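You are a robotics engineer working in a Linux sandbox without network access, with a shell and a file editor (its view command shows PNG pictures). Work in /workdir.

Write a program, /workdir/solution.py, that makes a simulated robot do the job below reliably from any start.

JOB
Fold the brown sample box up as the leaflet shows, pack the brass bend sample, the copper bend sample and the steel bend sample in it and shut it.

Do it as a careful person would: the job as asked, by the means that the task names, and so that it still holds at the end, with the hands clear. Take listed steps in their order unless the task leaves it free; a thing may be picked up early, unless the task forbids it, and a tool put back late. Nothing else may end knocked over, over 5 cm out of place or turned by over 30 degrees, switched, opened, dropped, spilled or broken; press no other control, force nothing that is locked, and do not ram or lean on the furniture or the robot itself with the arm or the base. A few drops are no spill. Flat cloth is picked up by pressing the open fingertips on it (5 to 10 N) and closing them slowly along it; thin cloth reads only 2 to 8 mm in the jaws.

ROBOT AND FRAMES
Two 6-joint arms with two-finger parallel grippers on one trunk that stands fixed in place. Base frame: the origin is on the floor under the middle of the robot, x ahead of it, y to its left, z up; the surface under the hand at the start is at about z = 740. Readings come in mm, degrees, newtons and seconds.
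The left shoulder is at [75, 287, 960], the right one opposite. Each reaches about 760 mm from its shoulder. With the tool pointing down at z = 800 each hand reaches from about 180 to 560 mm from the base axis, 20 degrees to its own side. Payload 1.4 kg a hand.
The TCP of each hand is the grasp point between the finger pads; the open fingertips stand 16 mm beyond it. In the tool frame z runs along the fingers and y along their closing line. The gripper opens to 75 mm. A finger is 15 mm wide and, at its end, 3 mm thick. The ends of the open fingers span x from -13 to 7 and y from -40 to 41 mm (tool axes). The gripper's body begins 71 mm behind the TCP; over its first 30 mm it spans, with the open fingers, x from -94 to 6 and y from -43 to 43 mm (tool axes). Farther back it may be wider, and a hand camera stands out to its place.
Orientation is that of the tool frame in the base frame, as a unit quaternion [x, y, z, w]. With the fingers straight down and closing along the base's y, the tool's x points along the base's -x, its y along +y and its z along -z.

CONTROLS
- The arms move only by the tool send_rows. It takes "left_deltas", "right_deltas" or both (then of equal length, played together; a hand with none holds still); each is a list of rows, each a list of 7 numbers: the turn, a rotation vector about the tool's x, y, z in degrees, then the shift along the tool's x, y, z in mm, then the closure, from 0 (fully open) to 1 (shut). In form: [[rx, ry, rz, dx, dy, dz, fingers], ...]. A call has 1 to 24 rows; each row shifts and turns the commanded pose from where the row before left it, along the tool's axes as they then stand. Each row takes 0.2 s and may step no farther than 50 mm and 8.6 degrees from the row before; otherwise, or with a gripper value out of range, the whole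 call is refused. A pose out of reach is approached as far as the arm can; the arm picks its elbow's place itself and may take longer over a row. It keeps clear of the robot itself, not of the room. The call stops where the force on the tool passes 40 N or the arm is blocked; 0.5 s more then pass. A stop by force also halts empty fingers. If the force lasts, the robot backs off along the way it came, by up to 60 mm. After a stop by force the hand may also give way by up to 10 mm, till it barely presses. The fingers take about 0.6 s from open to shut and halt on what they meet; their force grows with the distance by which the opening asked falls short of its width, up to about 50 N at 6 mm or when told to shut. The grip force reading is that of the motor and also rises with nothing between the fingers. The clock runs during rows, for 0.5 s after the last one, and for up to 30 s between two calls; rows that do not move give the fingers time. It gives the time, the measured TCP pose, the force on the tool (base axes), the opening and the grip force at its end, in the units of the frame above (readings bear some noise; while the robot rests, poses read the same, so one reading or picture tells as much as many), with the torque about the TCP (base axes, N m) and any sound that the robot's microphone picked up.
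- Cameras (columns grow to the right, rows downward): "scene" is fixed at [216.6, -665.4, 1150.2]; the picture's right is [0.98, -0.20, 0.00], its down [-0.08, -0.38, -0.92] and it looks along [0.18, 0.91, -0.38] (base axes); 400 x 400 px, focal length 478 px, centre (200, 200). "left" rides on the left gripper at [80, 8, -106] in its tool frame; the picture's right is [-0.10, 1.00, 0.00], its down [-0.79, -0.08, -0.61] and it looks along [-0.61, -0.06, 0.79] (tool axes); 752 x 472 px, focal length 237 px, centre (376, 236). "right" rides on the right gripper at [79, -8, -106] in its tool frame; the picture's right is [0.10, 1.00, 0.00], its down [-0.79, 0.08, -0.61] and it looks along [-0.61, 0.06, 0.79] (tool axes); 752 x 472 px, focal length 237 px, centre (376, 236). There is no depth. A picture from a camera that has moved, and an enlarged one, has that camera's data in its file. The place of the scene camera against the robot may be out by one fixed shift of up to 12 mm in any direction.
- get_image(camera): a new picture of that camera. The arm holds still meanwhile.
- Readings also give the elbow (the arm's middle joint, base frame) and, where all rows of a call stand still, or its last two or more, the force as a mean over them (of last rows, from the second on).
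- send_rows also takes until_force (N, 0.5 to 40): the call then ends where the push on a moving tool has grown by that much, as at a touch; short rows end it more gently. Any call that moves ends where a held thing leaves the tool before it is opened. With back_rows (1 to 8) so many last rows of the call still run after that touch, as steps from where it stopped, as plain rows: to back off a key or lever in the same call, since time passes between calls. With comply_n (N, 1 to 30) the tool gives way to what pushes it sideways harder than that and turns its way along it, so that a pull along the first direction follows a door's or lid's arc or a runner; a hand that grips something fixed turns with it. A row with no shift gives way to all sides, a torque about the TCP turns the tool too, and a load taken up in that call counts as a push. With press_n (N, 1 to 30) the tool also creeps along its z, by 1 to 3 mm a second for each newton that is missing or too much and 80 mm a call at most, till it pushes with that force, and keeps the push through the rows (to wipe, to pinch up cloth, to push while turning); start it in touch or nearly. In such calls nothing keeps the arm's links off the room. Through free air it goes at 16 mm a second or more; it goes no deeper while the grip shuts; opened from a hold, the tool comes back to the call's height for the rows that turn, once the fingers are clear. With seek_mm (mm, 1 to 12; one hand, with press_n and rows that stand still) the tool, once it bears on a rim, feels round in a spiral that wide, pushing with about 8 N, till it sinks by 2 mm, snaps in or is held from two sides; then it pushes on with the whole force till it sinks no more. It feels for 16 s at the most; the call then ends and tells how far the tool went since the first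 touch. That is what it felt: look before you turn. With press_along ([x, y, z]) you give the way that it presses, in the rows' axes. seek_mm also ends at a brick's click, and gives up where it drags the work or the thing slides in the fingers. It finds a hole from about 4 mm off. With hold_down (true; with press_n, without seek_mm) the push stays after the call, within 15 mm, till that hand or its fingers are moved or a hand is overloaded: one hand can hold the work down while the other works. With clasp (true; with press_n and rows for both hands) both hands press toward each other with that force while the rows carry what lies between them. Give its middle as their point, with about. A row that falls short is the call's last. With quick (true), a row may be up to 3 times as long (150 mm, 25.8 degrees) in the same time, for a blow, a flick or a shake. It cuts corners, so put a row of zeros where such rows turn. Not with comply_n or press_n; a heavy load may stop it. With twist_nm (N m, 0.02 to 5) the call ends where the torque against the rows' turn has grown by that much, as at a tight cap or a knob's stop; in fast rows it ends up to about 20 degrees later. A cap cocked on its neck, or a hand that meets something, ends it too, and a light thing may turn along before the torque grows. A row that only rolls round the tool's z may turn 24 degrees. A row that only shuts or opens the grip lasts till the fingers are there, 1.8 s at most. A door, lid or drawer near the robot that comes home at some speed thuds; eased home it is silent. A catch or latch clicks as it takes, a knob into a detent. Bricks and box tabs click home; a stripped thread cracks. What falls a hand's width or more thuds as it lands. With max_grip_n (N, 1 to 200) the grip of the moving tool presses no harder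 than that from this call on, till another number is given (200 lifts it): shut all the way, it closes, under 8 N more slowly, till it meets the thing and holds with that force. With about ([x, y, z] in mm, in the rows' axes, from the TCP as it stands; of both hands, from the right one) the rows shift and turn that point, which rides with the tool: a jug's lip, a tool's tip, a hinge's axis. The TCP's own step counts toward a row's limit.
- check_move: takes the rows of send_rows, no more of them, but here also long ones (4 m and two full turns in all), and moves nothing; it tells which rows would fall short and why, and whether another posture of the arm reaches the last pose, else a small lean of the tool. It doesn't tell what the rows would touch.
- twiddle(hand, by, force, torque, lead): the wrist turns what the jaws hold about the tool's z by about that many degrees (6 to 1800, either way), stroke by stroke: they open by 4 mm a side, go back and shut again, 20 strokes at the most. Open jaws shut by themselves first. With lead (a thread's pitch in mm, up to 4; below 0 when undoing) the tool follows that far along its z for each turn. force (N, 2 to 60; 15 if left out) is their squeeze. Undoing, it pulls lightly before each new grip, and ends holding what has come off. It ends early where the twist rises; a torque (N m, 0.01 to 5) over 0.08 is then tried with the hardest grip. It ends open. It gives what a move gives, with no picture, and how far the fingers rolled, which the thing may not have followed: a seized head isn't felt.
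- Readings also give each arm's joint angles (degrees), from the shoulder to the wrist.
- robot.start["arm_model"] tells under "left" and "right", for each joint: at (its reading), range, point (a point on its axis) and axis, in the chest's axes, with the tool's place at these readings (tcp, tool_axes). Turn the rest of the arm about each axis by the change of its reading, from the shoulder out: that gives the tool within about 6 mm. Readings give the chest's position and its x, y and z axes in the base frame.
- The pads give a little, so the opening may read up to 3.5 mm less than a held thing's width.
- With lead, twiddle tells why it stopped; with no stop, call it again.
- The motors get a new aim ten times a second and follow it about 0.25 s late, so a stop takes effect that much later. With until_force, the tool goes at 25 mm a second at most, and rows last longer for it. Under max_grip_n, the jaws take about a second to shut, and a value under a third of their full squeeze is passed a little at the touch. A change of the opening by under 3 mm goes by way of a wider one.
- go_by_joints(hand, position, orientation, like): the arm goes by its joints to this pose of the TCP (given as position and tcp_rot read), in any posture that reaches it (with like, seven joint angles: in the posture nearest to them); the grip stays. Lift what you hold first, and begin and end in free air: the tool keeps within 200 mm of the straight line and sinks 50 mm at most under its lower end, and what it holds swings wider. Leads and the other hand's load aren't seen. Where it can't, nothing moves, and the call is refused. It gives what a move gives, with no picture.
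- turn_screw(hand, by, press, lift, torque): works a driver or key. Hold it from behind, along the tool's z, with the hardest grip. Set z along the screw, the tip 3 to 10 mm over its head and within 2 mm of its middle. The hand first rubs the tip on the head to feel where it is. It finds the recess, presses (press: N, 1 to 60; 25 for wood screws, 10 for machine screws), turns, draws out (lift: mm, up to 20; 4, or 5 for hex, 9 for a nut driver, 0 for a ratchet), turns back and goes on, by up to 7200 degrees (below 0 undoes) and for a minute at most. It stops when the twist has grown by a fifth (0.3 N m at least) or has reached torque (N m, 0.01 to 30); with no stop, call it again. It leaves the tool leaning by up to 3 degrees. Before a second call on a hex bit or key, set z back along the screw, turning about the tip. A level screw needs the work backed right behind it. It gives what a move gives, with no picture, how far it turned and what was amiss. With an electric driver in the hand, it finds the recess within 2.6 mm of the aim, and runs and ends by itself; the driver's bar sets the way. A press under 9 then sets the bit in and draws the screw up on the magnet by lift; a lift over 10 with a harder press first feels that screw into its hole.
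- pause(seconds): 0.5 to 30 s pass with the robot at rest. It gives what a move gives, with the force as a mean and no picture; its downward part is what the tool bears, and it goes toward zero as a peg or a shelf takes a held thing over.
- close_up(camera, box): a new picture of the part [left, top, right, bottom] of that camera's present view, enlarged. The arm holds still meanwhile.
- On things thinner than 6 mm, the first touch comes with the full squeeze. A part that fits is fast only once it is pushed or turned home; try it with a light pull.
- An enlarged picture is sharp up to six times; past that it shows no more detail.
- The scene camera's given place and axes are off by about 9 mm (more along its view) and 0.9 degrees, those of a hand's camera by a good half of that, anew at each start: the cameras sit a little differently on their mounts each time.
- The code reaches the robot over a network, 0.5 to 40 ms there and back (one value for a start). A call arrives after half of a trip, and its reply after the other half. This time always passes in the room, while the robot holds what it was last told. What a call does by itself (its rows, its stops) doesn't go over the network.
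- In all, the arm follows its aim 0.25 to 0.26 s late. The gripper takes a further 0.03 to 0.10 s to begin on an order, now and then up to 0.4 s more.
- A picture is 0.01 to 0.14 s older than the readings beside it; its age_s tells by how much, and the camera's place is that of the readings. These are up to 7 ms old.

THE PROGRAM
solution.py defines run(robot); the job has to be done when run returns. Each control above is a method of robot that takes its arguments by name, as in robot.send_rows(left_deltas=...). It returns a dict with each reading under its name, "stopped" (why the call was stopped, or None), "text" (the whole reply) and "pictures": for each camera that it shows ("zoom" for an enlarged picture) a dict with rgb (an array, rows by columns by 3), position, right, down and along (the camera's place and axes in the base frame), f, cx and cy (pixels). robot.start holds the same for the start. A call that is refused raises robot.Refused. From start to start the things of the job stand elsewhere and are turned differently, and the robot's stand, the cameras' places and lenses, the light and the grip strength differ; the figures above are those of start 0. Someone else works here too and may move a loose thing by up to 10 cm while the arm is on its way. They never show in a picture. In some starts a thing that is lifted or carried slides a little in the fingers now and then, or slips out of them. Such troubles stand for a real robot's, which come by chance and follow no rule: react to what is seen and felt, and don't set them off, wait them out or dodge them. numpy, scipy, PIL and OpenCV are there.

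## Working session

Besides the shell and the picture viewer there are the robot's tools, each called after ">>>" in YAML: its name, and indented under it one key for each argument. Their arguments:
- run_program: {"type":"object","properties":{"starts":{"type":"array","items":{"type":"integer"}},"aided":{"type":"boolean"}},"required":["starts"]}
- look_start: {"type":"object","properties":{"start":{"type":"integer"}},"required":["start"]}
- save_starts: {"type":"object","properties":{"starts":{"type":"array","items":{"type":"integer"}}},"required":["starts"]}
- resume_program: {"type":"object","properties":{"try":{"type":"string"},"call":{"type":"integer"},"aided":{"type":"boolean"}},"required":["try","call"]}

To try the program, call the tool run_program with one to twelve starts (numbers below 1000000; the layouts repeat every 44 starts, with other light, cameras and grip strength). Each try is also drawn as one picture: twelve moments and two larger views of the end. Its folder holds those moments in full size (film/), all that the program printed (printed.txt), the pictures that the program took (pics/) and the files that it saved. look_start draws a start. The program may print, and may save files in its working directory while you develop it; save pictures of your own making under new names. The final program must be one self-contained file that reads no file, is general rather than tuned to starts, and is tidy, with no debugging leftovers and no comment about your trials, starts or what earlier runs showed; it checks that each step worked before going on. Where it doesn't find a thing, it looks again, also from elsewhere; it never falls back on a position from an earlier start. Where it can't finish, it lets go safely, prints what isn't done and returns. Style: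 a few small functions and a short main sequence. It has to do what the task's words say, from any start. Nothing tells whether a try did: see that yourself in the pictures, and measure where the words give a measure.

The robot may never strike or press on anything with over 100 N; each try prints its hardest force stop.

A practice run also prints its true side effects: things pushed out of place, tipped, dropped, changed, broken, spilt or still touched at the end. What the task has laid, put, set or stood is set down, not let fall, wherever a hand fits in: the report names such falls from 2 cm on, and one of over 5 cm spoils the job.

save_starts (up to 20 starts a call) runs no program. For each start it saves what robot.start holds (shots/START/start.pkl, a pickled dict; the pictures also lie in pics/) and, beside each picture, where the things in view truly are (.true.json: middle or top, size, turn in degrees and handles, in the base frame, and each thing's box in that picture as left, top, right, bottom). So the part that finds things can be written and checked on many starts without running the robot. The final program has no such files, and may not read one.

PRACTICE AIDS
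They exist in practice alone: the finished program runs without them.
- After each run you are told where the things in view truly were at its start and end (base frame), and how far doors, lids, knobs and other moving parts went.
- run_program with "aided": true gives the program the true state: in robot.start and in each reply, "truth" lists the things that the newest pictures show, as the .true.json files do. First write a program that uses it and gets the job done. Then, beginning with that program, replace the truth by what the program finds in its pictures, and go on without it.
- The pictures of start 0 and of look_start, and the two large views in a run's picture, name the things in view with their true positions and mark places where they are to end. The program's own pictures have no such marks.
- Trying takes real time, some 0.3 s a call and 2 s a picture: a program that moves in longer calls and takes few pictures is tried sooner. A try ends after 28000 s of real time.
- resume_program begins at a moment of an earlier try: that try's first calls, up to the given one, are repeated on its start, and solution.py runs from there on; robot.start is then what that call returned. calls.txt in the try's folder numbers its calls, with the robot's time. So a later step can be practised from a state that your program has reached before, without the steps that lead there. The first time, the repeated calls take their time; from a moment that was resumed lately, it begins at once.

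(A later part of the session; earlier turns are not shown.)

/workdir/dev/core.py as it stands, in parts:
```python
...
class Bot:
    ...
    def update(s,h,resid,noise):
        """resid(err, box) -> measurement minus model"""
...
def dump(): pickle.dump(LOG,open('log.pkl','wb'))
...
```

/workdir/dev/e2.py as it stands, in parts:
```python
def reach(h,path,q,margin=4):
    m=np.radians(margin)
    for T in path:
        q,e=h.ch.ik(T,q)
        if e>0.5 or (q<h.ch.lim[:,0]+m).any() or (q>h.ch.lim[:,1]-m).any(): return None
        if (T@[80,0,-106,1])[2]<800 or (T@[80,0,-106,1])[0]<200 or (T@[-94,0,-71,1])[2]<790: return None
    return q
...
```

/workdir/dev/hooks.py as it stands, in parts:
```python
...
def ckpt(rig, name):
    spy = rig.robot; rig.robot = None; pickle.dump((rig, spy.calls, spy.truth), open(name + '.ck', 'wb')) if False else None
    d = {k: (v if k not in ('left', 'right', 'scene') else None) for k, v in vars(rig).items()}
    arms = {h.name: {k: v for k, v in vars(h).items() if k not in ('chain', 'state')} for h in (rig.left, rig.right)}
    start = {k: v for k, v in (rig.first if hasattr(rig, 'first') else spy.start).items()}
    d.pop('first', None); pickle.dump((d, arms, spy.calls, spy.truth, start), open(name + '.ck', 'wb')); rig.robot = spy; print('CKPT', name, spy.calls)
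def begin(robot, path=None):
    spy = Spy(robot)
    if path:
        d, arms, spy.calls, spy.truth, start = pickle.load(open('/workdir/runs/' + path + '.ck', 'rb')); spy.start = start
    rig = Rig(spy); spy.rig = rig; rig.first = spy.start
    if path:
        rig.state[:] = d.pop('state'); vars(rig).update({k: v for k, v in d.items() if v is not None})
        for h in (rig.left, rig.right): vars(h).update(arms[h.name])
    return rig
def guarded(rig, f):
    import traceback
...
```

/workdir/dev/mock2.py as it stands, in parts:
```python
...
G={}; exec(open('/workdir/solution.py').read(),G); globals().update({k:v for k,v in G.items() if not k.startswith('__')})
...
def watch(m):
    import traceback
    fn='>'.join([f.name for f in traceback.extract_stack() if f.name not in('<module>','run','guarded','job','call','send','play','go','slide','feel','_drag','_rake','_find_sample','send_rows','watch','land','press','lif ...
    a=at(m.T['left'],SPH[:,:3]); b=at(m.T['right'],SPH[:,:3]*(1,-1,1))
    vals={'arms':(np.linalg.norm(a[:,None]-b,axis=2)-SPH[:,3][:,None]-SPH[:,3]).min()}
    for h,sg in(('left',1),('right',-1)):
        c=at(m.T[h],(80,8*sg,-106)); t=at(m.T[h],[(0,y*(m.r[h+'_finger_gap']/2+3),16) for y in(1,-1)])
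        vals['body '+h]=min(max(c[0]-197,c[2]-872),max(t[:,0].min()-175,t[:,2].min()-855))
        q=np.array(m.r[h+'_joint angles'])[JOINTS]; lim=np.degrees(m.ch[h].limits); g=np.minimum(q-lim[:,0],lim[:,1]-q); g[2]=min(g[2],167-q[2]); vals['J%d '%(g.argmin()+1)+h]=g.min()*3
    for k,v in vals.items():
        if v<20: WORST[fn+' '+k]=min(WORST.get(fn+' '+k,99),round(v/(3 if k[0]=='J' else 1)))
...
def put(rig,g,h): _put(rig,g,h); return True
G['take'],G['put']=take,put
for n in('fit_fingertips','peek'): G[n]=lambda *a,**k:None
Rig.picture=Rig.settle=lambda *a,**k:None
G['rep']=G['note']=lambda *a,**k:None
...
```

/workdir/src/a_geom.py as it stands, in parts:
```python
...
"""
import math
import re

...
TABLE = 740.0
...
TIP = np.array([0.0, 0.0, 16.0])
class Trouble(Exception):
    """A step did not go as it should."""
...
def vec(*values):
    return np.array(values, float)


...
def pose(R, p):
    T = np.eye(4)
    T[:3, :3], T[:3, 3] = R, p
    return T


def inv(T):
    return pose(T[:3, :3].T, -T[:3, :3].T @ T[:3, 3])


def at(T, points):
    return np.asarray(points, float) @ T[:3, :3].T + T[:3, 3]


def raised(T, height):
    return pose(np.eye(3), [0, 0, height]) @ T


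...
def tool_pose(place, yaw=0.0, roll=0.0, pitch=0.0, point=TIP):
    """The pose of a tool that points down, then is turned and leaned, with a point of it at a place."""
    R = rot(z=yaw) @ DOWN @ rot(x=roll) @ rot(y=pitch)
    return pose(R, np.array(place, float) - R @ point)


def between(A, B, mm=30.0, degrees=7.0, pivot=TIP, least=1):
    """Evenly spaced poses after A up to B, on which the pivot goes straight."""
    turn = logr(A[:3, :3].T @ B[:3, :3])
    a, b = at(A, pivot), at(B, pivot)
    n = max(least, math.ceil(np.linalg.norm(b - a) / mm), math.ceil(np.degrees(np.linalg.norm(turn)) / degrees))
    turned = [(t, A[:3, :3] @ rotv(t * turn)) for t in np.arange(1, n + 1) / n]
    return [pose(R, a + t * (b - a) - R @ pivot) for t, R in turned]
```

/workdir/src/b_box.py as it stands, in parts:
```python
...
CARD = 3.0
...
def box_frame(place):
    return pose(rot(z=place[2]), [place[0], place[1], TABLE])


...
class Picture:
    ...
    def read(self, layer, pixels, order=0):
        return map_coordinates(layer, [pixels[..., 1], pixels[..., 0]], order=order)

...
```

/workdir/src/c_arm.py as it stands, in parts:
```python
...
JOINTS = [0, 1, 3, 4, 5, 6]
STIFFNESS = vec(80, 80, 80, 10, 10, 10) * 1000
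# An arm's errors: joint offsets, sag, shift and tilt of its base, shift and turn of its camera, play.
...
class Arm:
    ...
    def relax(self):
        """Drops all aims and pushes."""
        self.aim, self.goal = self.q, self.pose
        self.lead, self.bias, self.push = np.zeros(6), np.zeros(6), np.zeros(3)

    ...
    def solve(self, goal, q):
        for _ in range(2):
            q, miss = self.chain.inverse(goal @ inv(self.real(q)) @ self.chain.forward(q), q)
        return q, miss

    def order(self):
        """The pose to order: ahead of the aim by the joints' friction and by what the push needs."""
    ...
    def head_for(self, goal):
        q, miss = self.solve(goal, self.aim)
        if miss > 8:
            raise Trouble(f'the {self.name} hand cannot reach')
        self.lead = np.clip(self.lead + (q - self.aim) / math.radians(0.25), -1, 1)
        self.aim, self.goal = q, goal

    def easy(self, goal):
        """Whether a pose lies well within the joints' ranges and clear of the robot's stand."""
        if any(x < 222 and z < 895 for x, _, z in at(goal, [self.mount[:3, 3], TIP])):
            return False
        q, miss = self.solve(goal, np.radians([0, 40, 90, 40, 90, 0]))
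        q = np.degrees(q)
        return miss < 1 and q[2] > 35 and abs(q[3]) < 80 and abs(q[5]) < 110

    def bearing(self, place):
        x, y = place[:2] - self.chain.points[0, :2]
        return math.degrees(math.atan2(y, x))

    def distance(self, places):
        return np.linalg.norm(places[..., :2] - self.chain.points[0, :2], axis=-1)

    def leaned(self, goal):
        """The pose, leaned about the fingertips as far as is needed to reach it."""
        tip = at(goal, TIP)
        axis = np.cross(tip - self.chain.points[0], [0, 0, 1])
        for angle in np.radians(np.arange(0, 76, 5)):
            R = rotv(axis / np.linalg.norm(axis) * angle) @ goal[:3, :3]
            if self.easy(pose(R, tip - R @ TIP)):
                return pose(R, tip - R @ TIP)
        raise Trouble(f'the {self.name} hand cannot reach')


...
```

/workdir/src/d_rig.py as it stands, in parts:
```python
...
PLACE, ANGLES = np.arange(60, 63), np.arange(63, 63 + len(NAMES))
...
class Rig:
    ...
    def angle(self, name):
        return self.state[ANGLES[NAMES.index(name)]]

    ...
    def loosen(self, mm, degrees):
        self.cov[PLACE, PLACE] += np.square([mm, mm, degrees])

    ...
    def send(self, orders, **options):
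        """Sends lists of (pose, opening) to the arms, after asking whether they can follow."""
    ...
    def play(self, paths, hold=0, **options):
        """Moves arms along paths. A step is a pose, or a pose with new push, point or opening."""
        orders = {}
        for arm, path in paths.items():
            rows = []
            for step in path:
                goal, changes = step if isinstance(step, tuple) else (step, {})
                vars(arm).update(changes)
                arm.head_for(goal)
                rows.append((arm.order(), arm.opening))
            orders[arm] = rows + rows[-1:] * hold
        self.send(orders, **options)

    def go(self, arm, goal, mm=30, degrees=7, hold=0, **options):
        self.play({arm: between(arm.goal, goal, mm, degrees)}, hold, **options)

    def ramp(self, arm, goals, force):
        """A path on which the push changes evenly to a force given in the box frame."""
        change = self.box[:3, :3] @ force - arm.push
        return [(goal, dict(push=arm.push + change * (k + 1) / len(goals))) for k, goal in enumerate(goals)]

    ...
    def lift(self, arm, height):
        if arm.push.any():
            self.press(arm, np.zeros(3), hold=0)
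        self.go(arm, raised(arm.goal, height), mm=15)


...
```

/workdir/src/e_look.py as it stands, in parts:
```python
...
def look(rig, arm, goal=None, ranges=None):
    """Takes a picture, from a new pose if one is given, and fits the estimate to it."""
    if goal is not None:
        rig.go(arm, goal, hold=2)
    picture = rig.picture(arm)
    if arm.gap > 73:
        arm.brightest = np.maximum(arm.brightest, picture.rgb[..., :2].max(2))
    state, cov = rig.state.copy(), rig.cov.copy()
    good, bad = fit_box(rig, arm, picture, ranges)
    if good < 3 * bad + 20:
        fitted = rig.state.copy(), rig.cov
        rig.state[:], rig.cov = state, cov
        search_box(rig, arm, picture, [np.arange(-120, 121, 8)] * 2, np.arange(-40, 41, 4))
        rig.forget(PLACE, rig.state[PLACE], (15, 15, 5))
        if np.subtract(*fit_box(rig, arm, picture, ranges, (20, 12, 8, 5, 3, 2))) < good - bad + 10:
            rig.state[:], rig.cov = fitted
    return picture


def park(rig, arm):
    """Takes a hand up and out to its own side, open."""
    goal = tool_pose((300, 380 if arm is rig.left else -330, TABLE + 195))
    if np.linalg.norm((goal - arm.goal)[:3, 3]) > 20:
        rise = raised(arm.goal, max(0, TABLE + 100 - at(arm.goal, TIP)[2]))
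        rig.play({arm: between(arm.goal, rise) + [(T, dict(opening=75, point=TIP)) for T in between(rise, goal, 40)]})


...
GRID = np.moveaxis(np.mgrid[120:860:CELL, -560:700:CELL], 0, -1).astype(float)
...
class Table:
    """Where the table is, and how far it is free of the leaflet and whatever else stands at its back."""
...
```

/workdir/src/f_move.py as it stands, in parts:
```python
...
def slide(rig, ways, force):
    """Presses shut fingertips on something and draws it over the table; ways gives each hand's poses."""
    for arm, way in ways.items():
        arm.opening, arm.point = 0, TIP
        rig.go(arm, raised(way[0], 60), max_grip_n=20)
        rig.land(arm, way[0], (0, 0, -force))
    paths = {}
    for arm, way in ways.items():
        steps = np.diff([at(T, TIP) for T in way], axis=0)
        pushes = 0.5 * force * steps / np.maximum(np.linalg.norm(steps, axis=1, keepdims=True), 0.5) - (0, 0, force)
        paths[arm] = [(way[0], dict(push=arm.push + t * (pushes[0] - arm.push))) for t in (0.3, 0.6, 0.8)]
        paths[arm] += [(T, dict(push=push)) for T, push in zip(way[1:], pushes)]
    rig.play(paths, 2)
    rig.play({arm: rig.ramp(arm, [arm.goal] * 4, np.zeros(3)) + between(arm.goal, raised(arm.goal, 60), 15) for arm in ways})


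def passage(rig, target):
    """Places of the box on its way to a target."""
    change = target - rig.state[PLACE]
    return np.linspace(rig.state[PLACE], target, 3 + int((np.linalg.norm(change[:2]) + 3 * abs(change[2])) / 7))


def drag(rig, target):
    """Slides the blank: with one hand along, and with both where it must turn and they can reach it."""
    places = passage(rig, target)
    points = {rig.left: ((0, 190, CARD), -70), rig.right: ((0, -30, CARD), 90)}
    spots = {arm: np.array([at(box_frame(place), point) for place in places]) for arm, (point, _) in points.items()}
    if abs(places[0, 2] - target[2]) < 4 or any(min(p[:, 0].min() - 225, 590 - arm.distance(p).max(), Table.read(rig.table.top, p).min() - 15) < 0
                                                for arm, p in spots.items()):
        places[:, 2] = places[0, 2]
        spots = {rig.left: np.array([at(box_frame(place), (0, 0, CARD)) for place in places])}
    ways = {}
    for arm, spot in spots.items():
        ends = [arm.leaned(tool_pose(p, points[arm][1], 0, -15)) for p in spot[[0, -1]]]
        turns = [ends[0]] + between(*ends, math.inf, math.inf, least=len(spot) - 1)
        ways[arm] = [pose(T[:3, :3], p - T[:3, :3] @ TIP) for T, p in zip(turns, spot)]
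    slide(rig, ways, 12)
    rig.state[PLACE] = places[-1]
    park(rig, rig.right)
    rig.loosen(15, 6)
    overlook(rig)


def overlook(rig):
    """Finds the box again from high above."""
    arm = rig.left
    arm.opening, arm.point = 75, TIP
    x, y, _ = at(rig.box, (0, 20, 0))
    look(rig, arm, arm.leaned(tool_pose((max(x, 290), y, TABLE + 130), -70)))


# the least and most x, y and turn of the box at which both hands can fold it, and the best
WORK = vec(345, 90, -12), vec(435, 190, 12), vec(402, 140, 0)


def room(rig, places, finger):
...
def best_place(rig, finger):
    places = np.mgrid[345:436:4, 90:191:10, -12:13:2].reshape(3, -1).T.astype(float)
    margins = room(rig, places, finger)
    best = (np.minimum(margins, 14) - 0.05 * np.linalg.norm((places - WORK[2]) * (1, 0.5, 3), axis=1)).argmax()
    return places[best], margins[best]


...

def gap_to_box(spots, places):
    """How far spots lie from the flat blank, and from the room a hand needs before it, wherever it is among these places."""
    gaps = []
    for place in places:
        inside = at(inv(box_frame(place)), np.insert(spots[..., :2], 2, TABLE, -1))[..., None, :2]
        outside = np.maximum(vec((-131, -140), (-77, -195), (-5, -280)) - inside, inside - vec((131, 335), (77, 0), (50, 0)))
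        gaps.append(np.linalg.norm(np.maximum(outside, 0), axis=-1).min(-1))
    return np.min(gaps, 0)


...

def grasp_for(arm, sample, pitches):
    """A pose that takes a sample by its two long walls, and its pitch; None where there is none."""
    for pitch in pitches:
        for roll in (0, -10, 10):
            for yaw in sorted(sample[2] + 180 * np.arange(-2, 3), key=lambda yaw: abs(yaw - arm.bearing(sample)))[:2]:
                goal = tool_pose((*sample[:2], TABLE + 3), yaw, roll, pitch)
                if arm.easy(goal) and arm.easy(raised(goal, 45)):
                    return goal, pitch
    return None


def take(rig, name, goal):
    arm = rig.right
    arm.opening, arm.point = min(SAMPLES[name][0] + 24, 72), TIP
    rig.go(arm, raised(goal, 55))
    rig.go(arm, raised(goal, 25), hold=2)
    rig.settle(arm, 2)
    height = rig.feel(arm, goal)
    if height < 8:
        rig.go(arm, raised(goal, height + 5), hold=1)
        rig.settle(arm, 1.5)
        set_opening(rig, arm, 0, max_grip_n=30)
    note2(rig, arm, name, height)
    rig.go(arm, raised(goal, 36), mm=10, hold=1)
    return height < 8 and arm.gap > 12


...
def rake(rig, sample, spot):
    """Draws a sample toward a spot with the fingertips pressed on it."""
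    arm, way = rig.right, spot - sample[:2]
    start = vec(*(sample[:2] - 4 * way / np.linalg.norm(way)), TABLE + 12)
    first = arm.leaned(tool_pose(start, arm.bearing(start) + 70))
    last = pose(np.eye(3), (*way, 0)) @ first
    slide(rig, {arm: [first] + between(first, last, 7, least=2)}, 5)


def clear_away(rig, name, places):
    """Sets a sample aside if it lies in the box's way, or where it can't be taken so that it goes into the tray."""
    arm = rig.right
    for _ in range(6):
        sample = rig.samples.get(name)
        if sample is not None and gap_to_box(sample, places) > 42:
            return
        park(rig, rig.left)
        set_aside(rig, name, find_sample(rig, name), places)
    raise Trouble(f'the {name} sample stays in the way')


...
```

```bash
cd /workdir; python3 - <<'E'
p='/workdir/dev/hooks.py'; s=open(p).read()
s=s.replace("    d.pop('first', None); pickle.dump(","    d['table'] = rig.table and vars(rig.table)\n    d.pop('first', None); pickle.dump(")
s=s.replace("        for h in (rig.left, rig.right): vars(h).update(arms[h.name])\n","        for h in (rig.left, rig.right): vars(h).update(arms[h.name])\n        if rig.table: t = Table.__new__(Table); vars(t).update(rig.table); rig.table = t\n")
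open(p,'w').write(s)
p='/workdir/dev/mock2.py'; s=open(p).read()
s=s.replace("G['take'],G['put']=take,put","""G['take'],G['put']=take,put
def _ti(t,rig,S): t.top=np.minimum(GRID[...,1]+{'10':105,'17':-0+200,'18':250}.get(s,330),GRID[...,0]-{'18':335}.get(s,200)); t.free={'17':495,'11':540}.get(s,650)-GRID[...,0]
Table.__init__=_ti; G['ckpt']=lambda *a:None; G['note2']=lambda *a:None""")
open(p,'w').write(s)
E
sh dev/mk2 y1; for s in 2 10 17 18 19 11; do echo "== $s"; python3 dev/mock2.py $s 2>&1 | grep -v CKPT | cut -c1-180 | tail -12; done
```

```text
== 2
49.70000000000001 [380. -20.  34.] [0. 0. 0.] copper[ 608. -285.] brass[ 658. -166.] steel[ 381. -221.]
(array([401., 140.,   0.]), np.float64(30.0)) (array([405., 140.,   0.]), np.float64(15.0))
103 rake [ 658. -166.  -63.] [ 560. -192.]
copper[ 608. -285.   27.] brass[ 560. -192.   60.] steel[ 376. -272.   60.]
time 123.39999999999998
survey>calibrate>look J4 right 1
== 10
  look right (9, 102) [-8.6  4.7 -0.2] [422.4 273.8  -6.9]
50.10000000000001 [422. 274.  -7.] [0. 0. 0.] copper[459. -43.] brass[592.  27.] steel[627. -51.]
(array([401., 140.,   0.]), np.float64(30.0)) (array([405., 140.,   0.]), np.float64(15.0))
94 rake [ 592.   27. -100.] [528. -64.]
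112 rake [ 627.  -51. -106.] [568. -88.]
copper[264. -56.  60.] brass[528. -64.  60.] steel[568. -88.  60.]
time 130.89999999999998
arrange>drag arms 9
arrange>drag>park arms 12
find_sample>find_sample>sight arms -20
set_aside>rake>rake arms -28
== 17
49.300000000000004 [283. 231.  -8.] [0. 0. 0.] copper[211. -69.] brass[ 438. -103.] steel[340. -74.]
(array([349., 140.,   6.]), np.float64(0.777890857705188)) (array([377., 140.,   0.]), np.float64(-16.40010283561304))
52 rake [ 211.  -69. -111.] [ 272. -144.]
TROUBLE 52.400000000000006 the right hand cannot reach ['line 1470, in job', 'line 942, in arrange', 'line 1028, in clear_away']
time 52.400000000000006
survey>calibrate>look body right 20
== 18
51.50000000000001 [522. 146.  11.] [0. 0. 0.] copper[507. -75.] brass[419. -74.] steel[727. -99.]
(array([413., 140.,   0.]), np.float64(14.0)) (array([413., 140.,   0.]), np.float64(14.0))
TROUBLE 126.19999999999997 the right hand cannot reach ['line 1470, in job', 'line 943, in arrange', 'line 899, in drag']
time 126.19999999999997
== 19
50.90000000000001 [416. 110.  61.] [0. 0. 0.] copper[ 587. -200.] brass[ 483. -129.] steel[ 398. -204.]
(array([401., 140.,   0.]), np.float64(30.0)) (array([405., 140.,   0.]), np.float64(15.0))
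TROUBLE 71.4 the left hand cannot reach ['line 1470, in job', 'line 943, in arrange', 'line 894, in drag']
time 71.4
== 11
49.70000000000001 [330.  40. -16.] [0. 0. 0.] copper[ 308. -187.] brass[ 385. -201.] steel[ 476. -133.]
(array([377., 140.,   0.]), np.float64(17.0)) (array([397., 140.,   0.]), np.float64(7.0))
copper[ 432. -272.   60.] brass[ 352. -280.   60.] steel[ 476. -133.  -39.]
time 124.59999999999997
```

```bash
cd /workdir; python3 - <<'E'
p='/workdir/src/c_arm.py'; s=open(p).read()
s=s.replace("""        if any(x < 222 and z < 895 for x, _, z in at(goal, [self.mount[:3, 3], TIP])):
            return False
""","""        camera, tip = at(goal, [self.mount[:3, 3], TIP])
        if (camera[0] < 218 and camera[2] < 893) or (tip[0] < 197 and tip[2] < 875):
            return False
""")
s=s.replace("np.radians(np.arange(0, 76, 5))","np.radians([*range(0, 76, 5), -5, -10, -15, -20])")
open(p,'w').write(s)
p='/workdir/src/e_look.py'; s=open(p).read()
s=s.replace("TABLE + 100 - at","TABLE + 70 - at")
s=s.replace("""    arm = rig.right
    for _ in range(4):
        guess = rig.samples.pop""","""    arm = rig.right
    park(rig, rig.left)
    for _ in range(4):
        guess = rig.samples.pop""")
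open(p,'w').write(s)
p='/workdir/src/f_move.py'; s=open(p).read()
i,j=s.index("def drag("),s.index("def overlook")
s=s[:i]+'''def riding(rig, arm, places, point, yaw):
    """The poses of a hand that stays on a point of the box while that goes through these places."""
    spots = np.array([at(box_frame(place), (*point, CARD)) for place in places])
    if Table.read(rig.table.top, spots).min() < 10 or (arm is rig.right and arm.distance(spots).max() > 590):
        raise Trouble('there is no hold on the blank')
    ends = [arm.leaned(tool_pose(spot, yaw, 0, -15)) for spot in spots[[0, -1]]]
    turns = [ends[0]] + between(*ends, math.inf, math.inf, least=len(spots) - 1)
    return [pose(T[:3, :3], spot - T[:3, :3] @ TIP) for T, spot in zip(turns, spots)]


def drag(rig, target):
    """Slides the blank; it takes both hands to turn it, so one alone first brings it within their reach."""
    places, turn = passage(rig, target), target[2] - rig.state[PLACE[2]]
    ways = None
    if abs(turn) > 3:
        with contextlib.suppress(Trouble):
            ways = {rig.left: riding(rig, rig.left, places, (np.clip(-turn, -45, 45), 190), -70),
                    rig.right: riding(rig, rig.right, places, (0, -40), 90)}
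    park(rig, rig.right)
    if ways is None:
        places[:, 2] = places[0, 2]
        ways = {rig.left: riding(rig, rig.left, places, (0, 0), -70)}
    slide(rig, ways, 12)
    rig.state[PLACE] = places[-1]
    park(rig, rig.right)
    rig.loosen(15, 6)
    overlook(rig)


'''+s[j:]
s=s.replace("""    arm = rig.right
    for _ in range(6):
        sample = rig.samples.get(name)""","""    for _ in range(6):
        sample = rig.samples.get(name)""").replace("        park(rig, rig.left)\n        set_aside","        set_aside")
open(p,'w').write(s)
p='/workdir/src/a_geom.py'; s=open(p).read()
s=s.replace("import math\n","import contextlib\nimport math\n")
open(p,'w').write(s)
E
sh dev/mk2 y1; for s in 0 3 4 5 10 12 15 16 17 18 19; do echo "== $s"; python3 dev/mock2.py $s 2>&1 | grep -v "CKPT\|look\b.*\[" | cut -c1-180 | tail -n +3 | tail -8; done
```

```text
== 0
survey>park J4 right 3
== 3
copper[ 278. -209.  -46.] brass[ 468. -285. -171.] steel[ 255. -308. -121.]
time 90.29999999999998
survey>calibrate>look J4 right 5
== 4
copper[ 345. -264.  140.] brass[ 432. -272.   60.] steel[ 470. -199. -103.]
time 109.49999999999999
survey>park J4 right 4
== 5
copper[257. -78. 151.] brass[ 360. -202.  135.] steel[ 597. -170.   -6.]
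time 92.09999999999998
survey>calibrate>look J4 right 5
== 10
97 rake [ 592.   27. -100.] [528. -64.]
115 rake [ 627.  -51. -106.] [568. -88.]
copper[264. -56.  60.] brass[528. -64.  60.] steel[568. -88.  60.]
time 133.79999999999998
== 12
114 rake [ 662.  -54. -149.] [ 568. -240.]
copper[ 328. -120.   60.] brass[ 544. -152.   60.] steel[ 568. -240.   60.]
time 137.09999999999997
== 15
copper[ 560. -224.   60.] brass[ 352. -248.   60.] steel[ 288. -176.   60.]
time 143.2
== 16
== 17
copper[ 272. -144.   60.] brass[ 464. -160.   60.] steel[ 336. -168.   60.]
time 141.70000000000002
survey>calibrate>look body right 20
arrange>clear_away>set_aside>take>take body right 1
arrange>clear_away>set_aside>take>take>set_opening body right 1
== 18
140 rake [727. -99.  60.] [ 536. -112.]
copper[ 480. -200.   60.] brass[ 560. -192.   60.] steel[ 536. -112.   60.]
time 162.90000000000003
== 19
copper[ 587. -200. -133.] brass[ 496. -200.   60.] steel[ 398. -204.  139.]
time 116.1
```

```bash
cd /workdir; python3 - <<'E'
import re
p='/workdir/src/d_rig.py'; s=open(p).read()
s=s.replace('''    def ramp(self''','''    def fly(self, arm, goal, hold=0, **options):
        """Goes to a pose through free air, by the joints, and no lower than on the straight line."""
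        line = between(arm.goal, goal, 32, 6.5)
        joints = np.linspace(arm.aim, arm.solve(goal, EASY)[0], len(line) + 1)[1:-1]
        path = [raised(T, max(0, (at(straight, TIP) - at(T, TIP))[2])) for T, straight in zip(map(arm.real, joints), line)]
        self.play({arm: path + [goal]}, hold, **options)

    def ramp(self''')
s=s.replace("""        orders = {}
        for arm, path in paths.items():
            rows = []
            for step in path:
                goal, changes = step if isinstance(step, tuple) else (step, {})
                vars(arm).update(changes)
                arm.head_for(goal)
                rows.append((arm.order(), arm.opening))
            orders[arm] = rows + rows[-1:] * hold
        self.send(orders, **options)
""","""        orders = {arm: [] for arm in paths}
        try:
            for arm, rows in orders.items():
                for step in paths[arm]:
                    goal, changes = step if isinstance(step, tuple) else (step, {})
                    vars(arm).update(changes)
                    arm.head_for(goal)
                    rows.append((arm.order(), arm.opening))
                rows += rows[-1:] * hold
            self.send(orders, **options)
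        except Trouble:
            for arm in paths:
                arm.relax()
            raise
""")
open(p,'w').write(s)
p='/workdir/src/c_arm.py'; s=open(p).read()
s=s.replace("self.solve(goal, np.radians([0, 40, 90, 40, 90, 0]))","self.solve(goal, EASY)").replace("STIFFNESS =","EASY = np.radians([0, 40, 90, 40, 90, 0])\nSTIFFNESS =")
open(p,'w').write(s)
p='/workdir/src/e_look.py'; s=open(p).read()
s=s.replace("rig.go(arm, goal, hold=2)","rig.fly(arm, goal, hold=2)")
s=s.replace("""        rise = raised(arm.goal, max(0, TABLE + 70 - at(arm.goal, TIP)[2]))
        rig.play({arm: between(arm.goal, rise) + [(T, dict(opening=75, point=TIP)) for T in between(rise, goal, 40)]})
""","""        if at(arm.goal, TIP)[2] < TABLE + 65:
            rig.lift(arm, TABLE + 70 - at(arm.goal, TIP)[2])
        arm.opening, arm.point = 75, TIP
        rig.fly(arm, goal)
""")
open(p,'w').write(s)
p='/workdir/src/f_move.py'; s=open(p).read()
s=s.replace("rig.go(arm, raised(way[0], 60), max_grip_n=20)","rig.fly(arm, raised(way[0], 60), max_grip_n=20)").replace("rig.go(arm, raised(goal, 55))","rig.fly(arm, raised(goal, 62))")
i,j=s.index("def gap_to_box"),s.index("def grasp_for")
s=s[:i]+'''def gap_to_box(rig, spots, places):
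    """How far spots lie from the box, and from the room a hand needs before it, wherever it is among these places."""
    if rig.angle('inner wall') < 70:
        low, high = vec((-131, -140), (-77, -195), (-5, -280)), vec((131, 335), (77, 0), (50, 0))
    else:
        low, high = vec((-125, -120)), vec((125, 335))
    gaps = []
    for place in places:
        inside = at(inv(box_frame(place)), np.insert(spots[..., :2], 2, TABLE, -1))[..., None, :2]
        gaps.append(np.linalg.norm(np.maximum(np.maximum(low - inside, inside - high), 0), axis=-1).min(-1))
    return np.min(gaps, 0)


def free_spots(rig, name, places):
    """Spots on the table to set a sample aside, the best first."""
    spots = GRID[::2, ::2].reshape(-1, 2)
    far = rig.right.distance(spots)
    margins = [gap_to_box(rig, spots, [*places[::4], places[-1], best_place(rig, NEAR)[0]]) - 62, 2 * Table.read(rig.table.top, spots) - 90,
               Table.read(rig.table.free, spots) - 42, (520 - far) / 3, far - 250, spots[:, 0] - 262]
    margins += [np.linalg.norm(spots - other[:2], axis=1) - 80 for key, other in rig.samples.items() if key != name]
    cost = (np.minimum(margins, 0) ** 2).sum(0) + 0.3 * np.linalg.norm(spots - rig.samples[name][:2], axis=1)
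    return spots[np.argsort(cost)[:100]]


'''+s[j:]
s=s.replace("gap_to_box(sample, places)","gap_to_box(rig, sample, places)").replace("vec(402, 140, 0)\n","vec(402, 140, 0)\nNEAR = (-140, 0, 0)\n")
s=s.replace(''' if it lies in the box's way, or where it can't be taken so that it goes into the tray."""''',''' if it lies in the box's way."""''')
open(p,'w').write(s)
p='/workdir/src/g_fold.py'; s=open(p).read()
s=re.sub(r"rig\.go\((arm|helper), raised\((goal|step\(0\) @ back|lid_step\(rig, start, 215\)\[0\]), ",r"rig.fly(\1, raised(\2, ",s)
open(p,'w').write(s)
E
sed -i "s/'play','go'/'play','fly','go'/" dev/mock2.py; grep -c "rig.fly" src/g_fold.py
sh dev/mk2 y1; for s in 0 3 10 16 17 18; do echo "== $s"; python3 dev/mock2.py $s 2>&1 | grep -v "CKPT\|look\b.*\[" | cut -c1-180 | tail -n +3 | tail -8; done
```

```text
9
== 0
== 3
copper[ 278. -209.  -46.] brass[ 468. -285. -171.] steel[ 255. -308. -121.]
time 90.79999999999998
survey>calibrate>look J4 right 5
== 10
98 rake [ 592.   27. -100.] [544. -64.]
116 rake [ 627.  -51. -106.] [592.  -8.]
copper[264. -56.  60.] brass[544. -64.  60.] steel[592.  -8.  60.]
time 134.0
== 16
== 17
copper[ 264. -144.   60.] brass[ 472. -152.   60.] steel[ 328. -160.   60.]
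time 143.99999999999997
survey>calibrate>look body right 20
arrange>clear_away>set_aside>take>take body right 1
arrange>clear_away>set_aside>take>take>set_opening body right 1
== 18
142 rake [727. -99.  60.] [ 552. -128.]
copper[ 504. -200.   60.] brass[ 392. -200.   60.] steel[ 552. -128.   60.]
time 164.99999999999994
```

```bash
cd /workdir; python3 - <<'E'
p='/workdir/src/c_arm.py'; s=open(p).read()
s=s.replace("def easy(self, goal):","def easy(self, goal, gap=75):").replace("def leaned(self, goal):","def leaned(self, goal, gap=75):")
s=s.replace("""        camera, tip = at(goal, [self.mount[:3, 3], TIP])
        if (camera[0] < 218 and camera[2] < 893) or (tip[0] < 197 and tip[2] < 875):
""","""        parts = at(goal, [self.mount[:3, 3], (0, gap / 2, 16), (0, -gap / 2, 16)])
        if ((parts[:, 0] < (218, 195, 195)) & (parts[:, 2] < (893, 875, 875))).any():
""").replace("if self.easy(pose(R, tip - R @ TIP)):","if self.easy(pose(R, tip - R @ TIP), gap):")
open(p,'w').write(s)
p='/workdir/src/f_move.py'; s=open(p).read()
s=s.replace("tool_pose(spot, yaw, 0, -15))","tool_pose(spot, yaw, 0, -15), 0)").replace("arm.bearing(start) + 70))","arm.bearing(start) + 70), 0)")
open(p,'w').write(s)
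E
sh dev/mk2 y1 17 | tail -5
```

```text
(array([349., 140.,   6.]), np.float64(0.777890857705188)) (array([377., 140.,   0.]), np.float64(-16.40010283561304))
53 rake [ 211.  -69. -111.] [ 264. -144.]
copper[ 264. -144.   60.] brass[ 472. -152.   60.] steel[ 328. -160.   60.]
time 146.7
survey>calibrate>look body right 20
```

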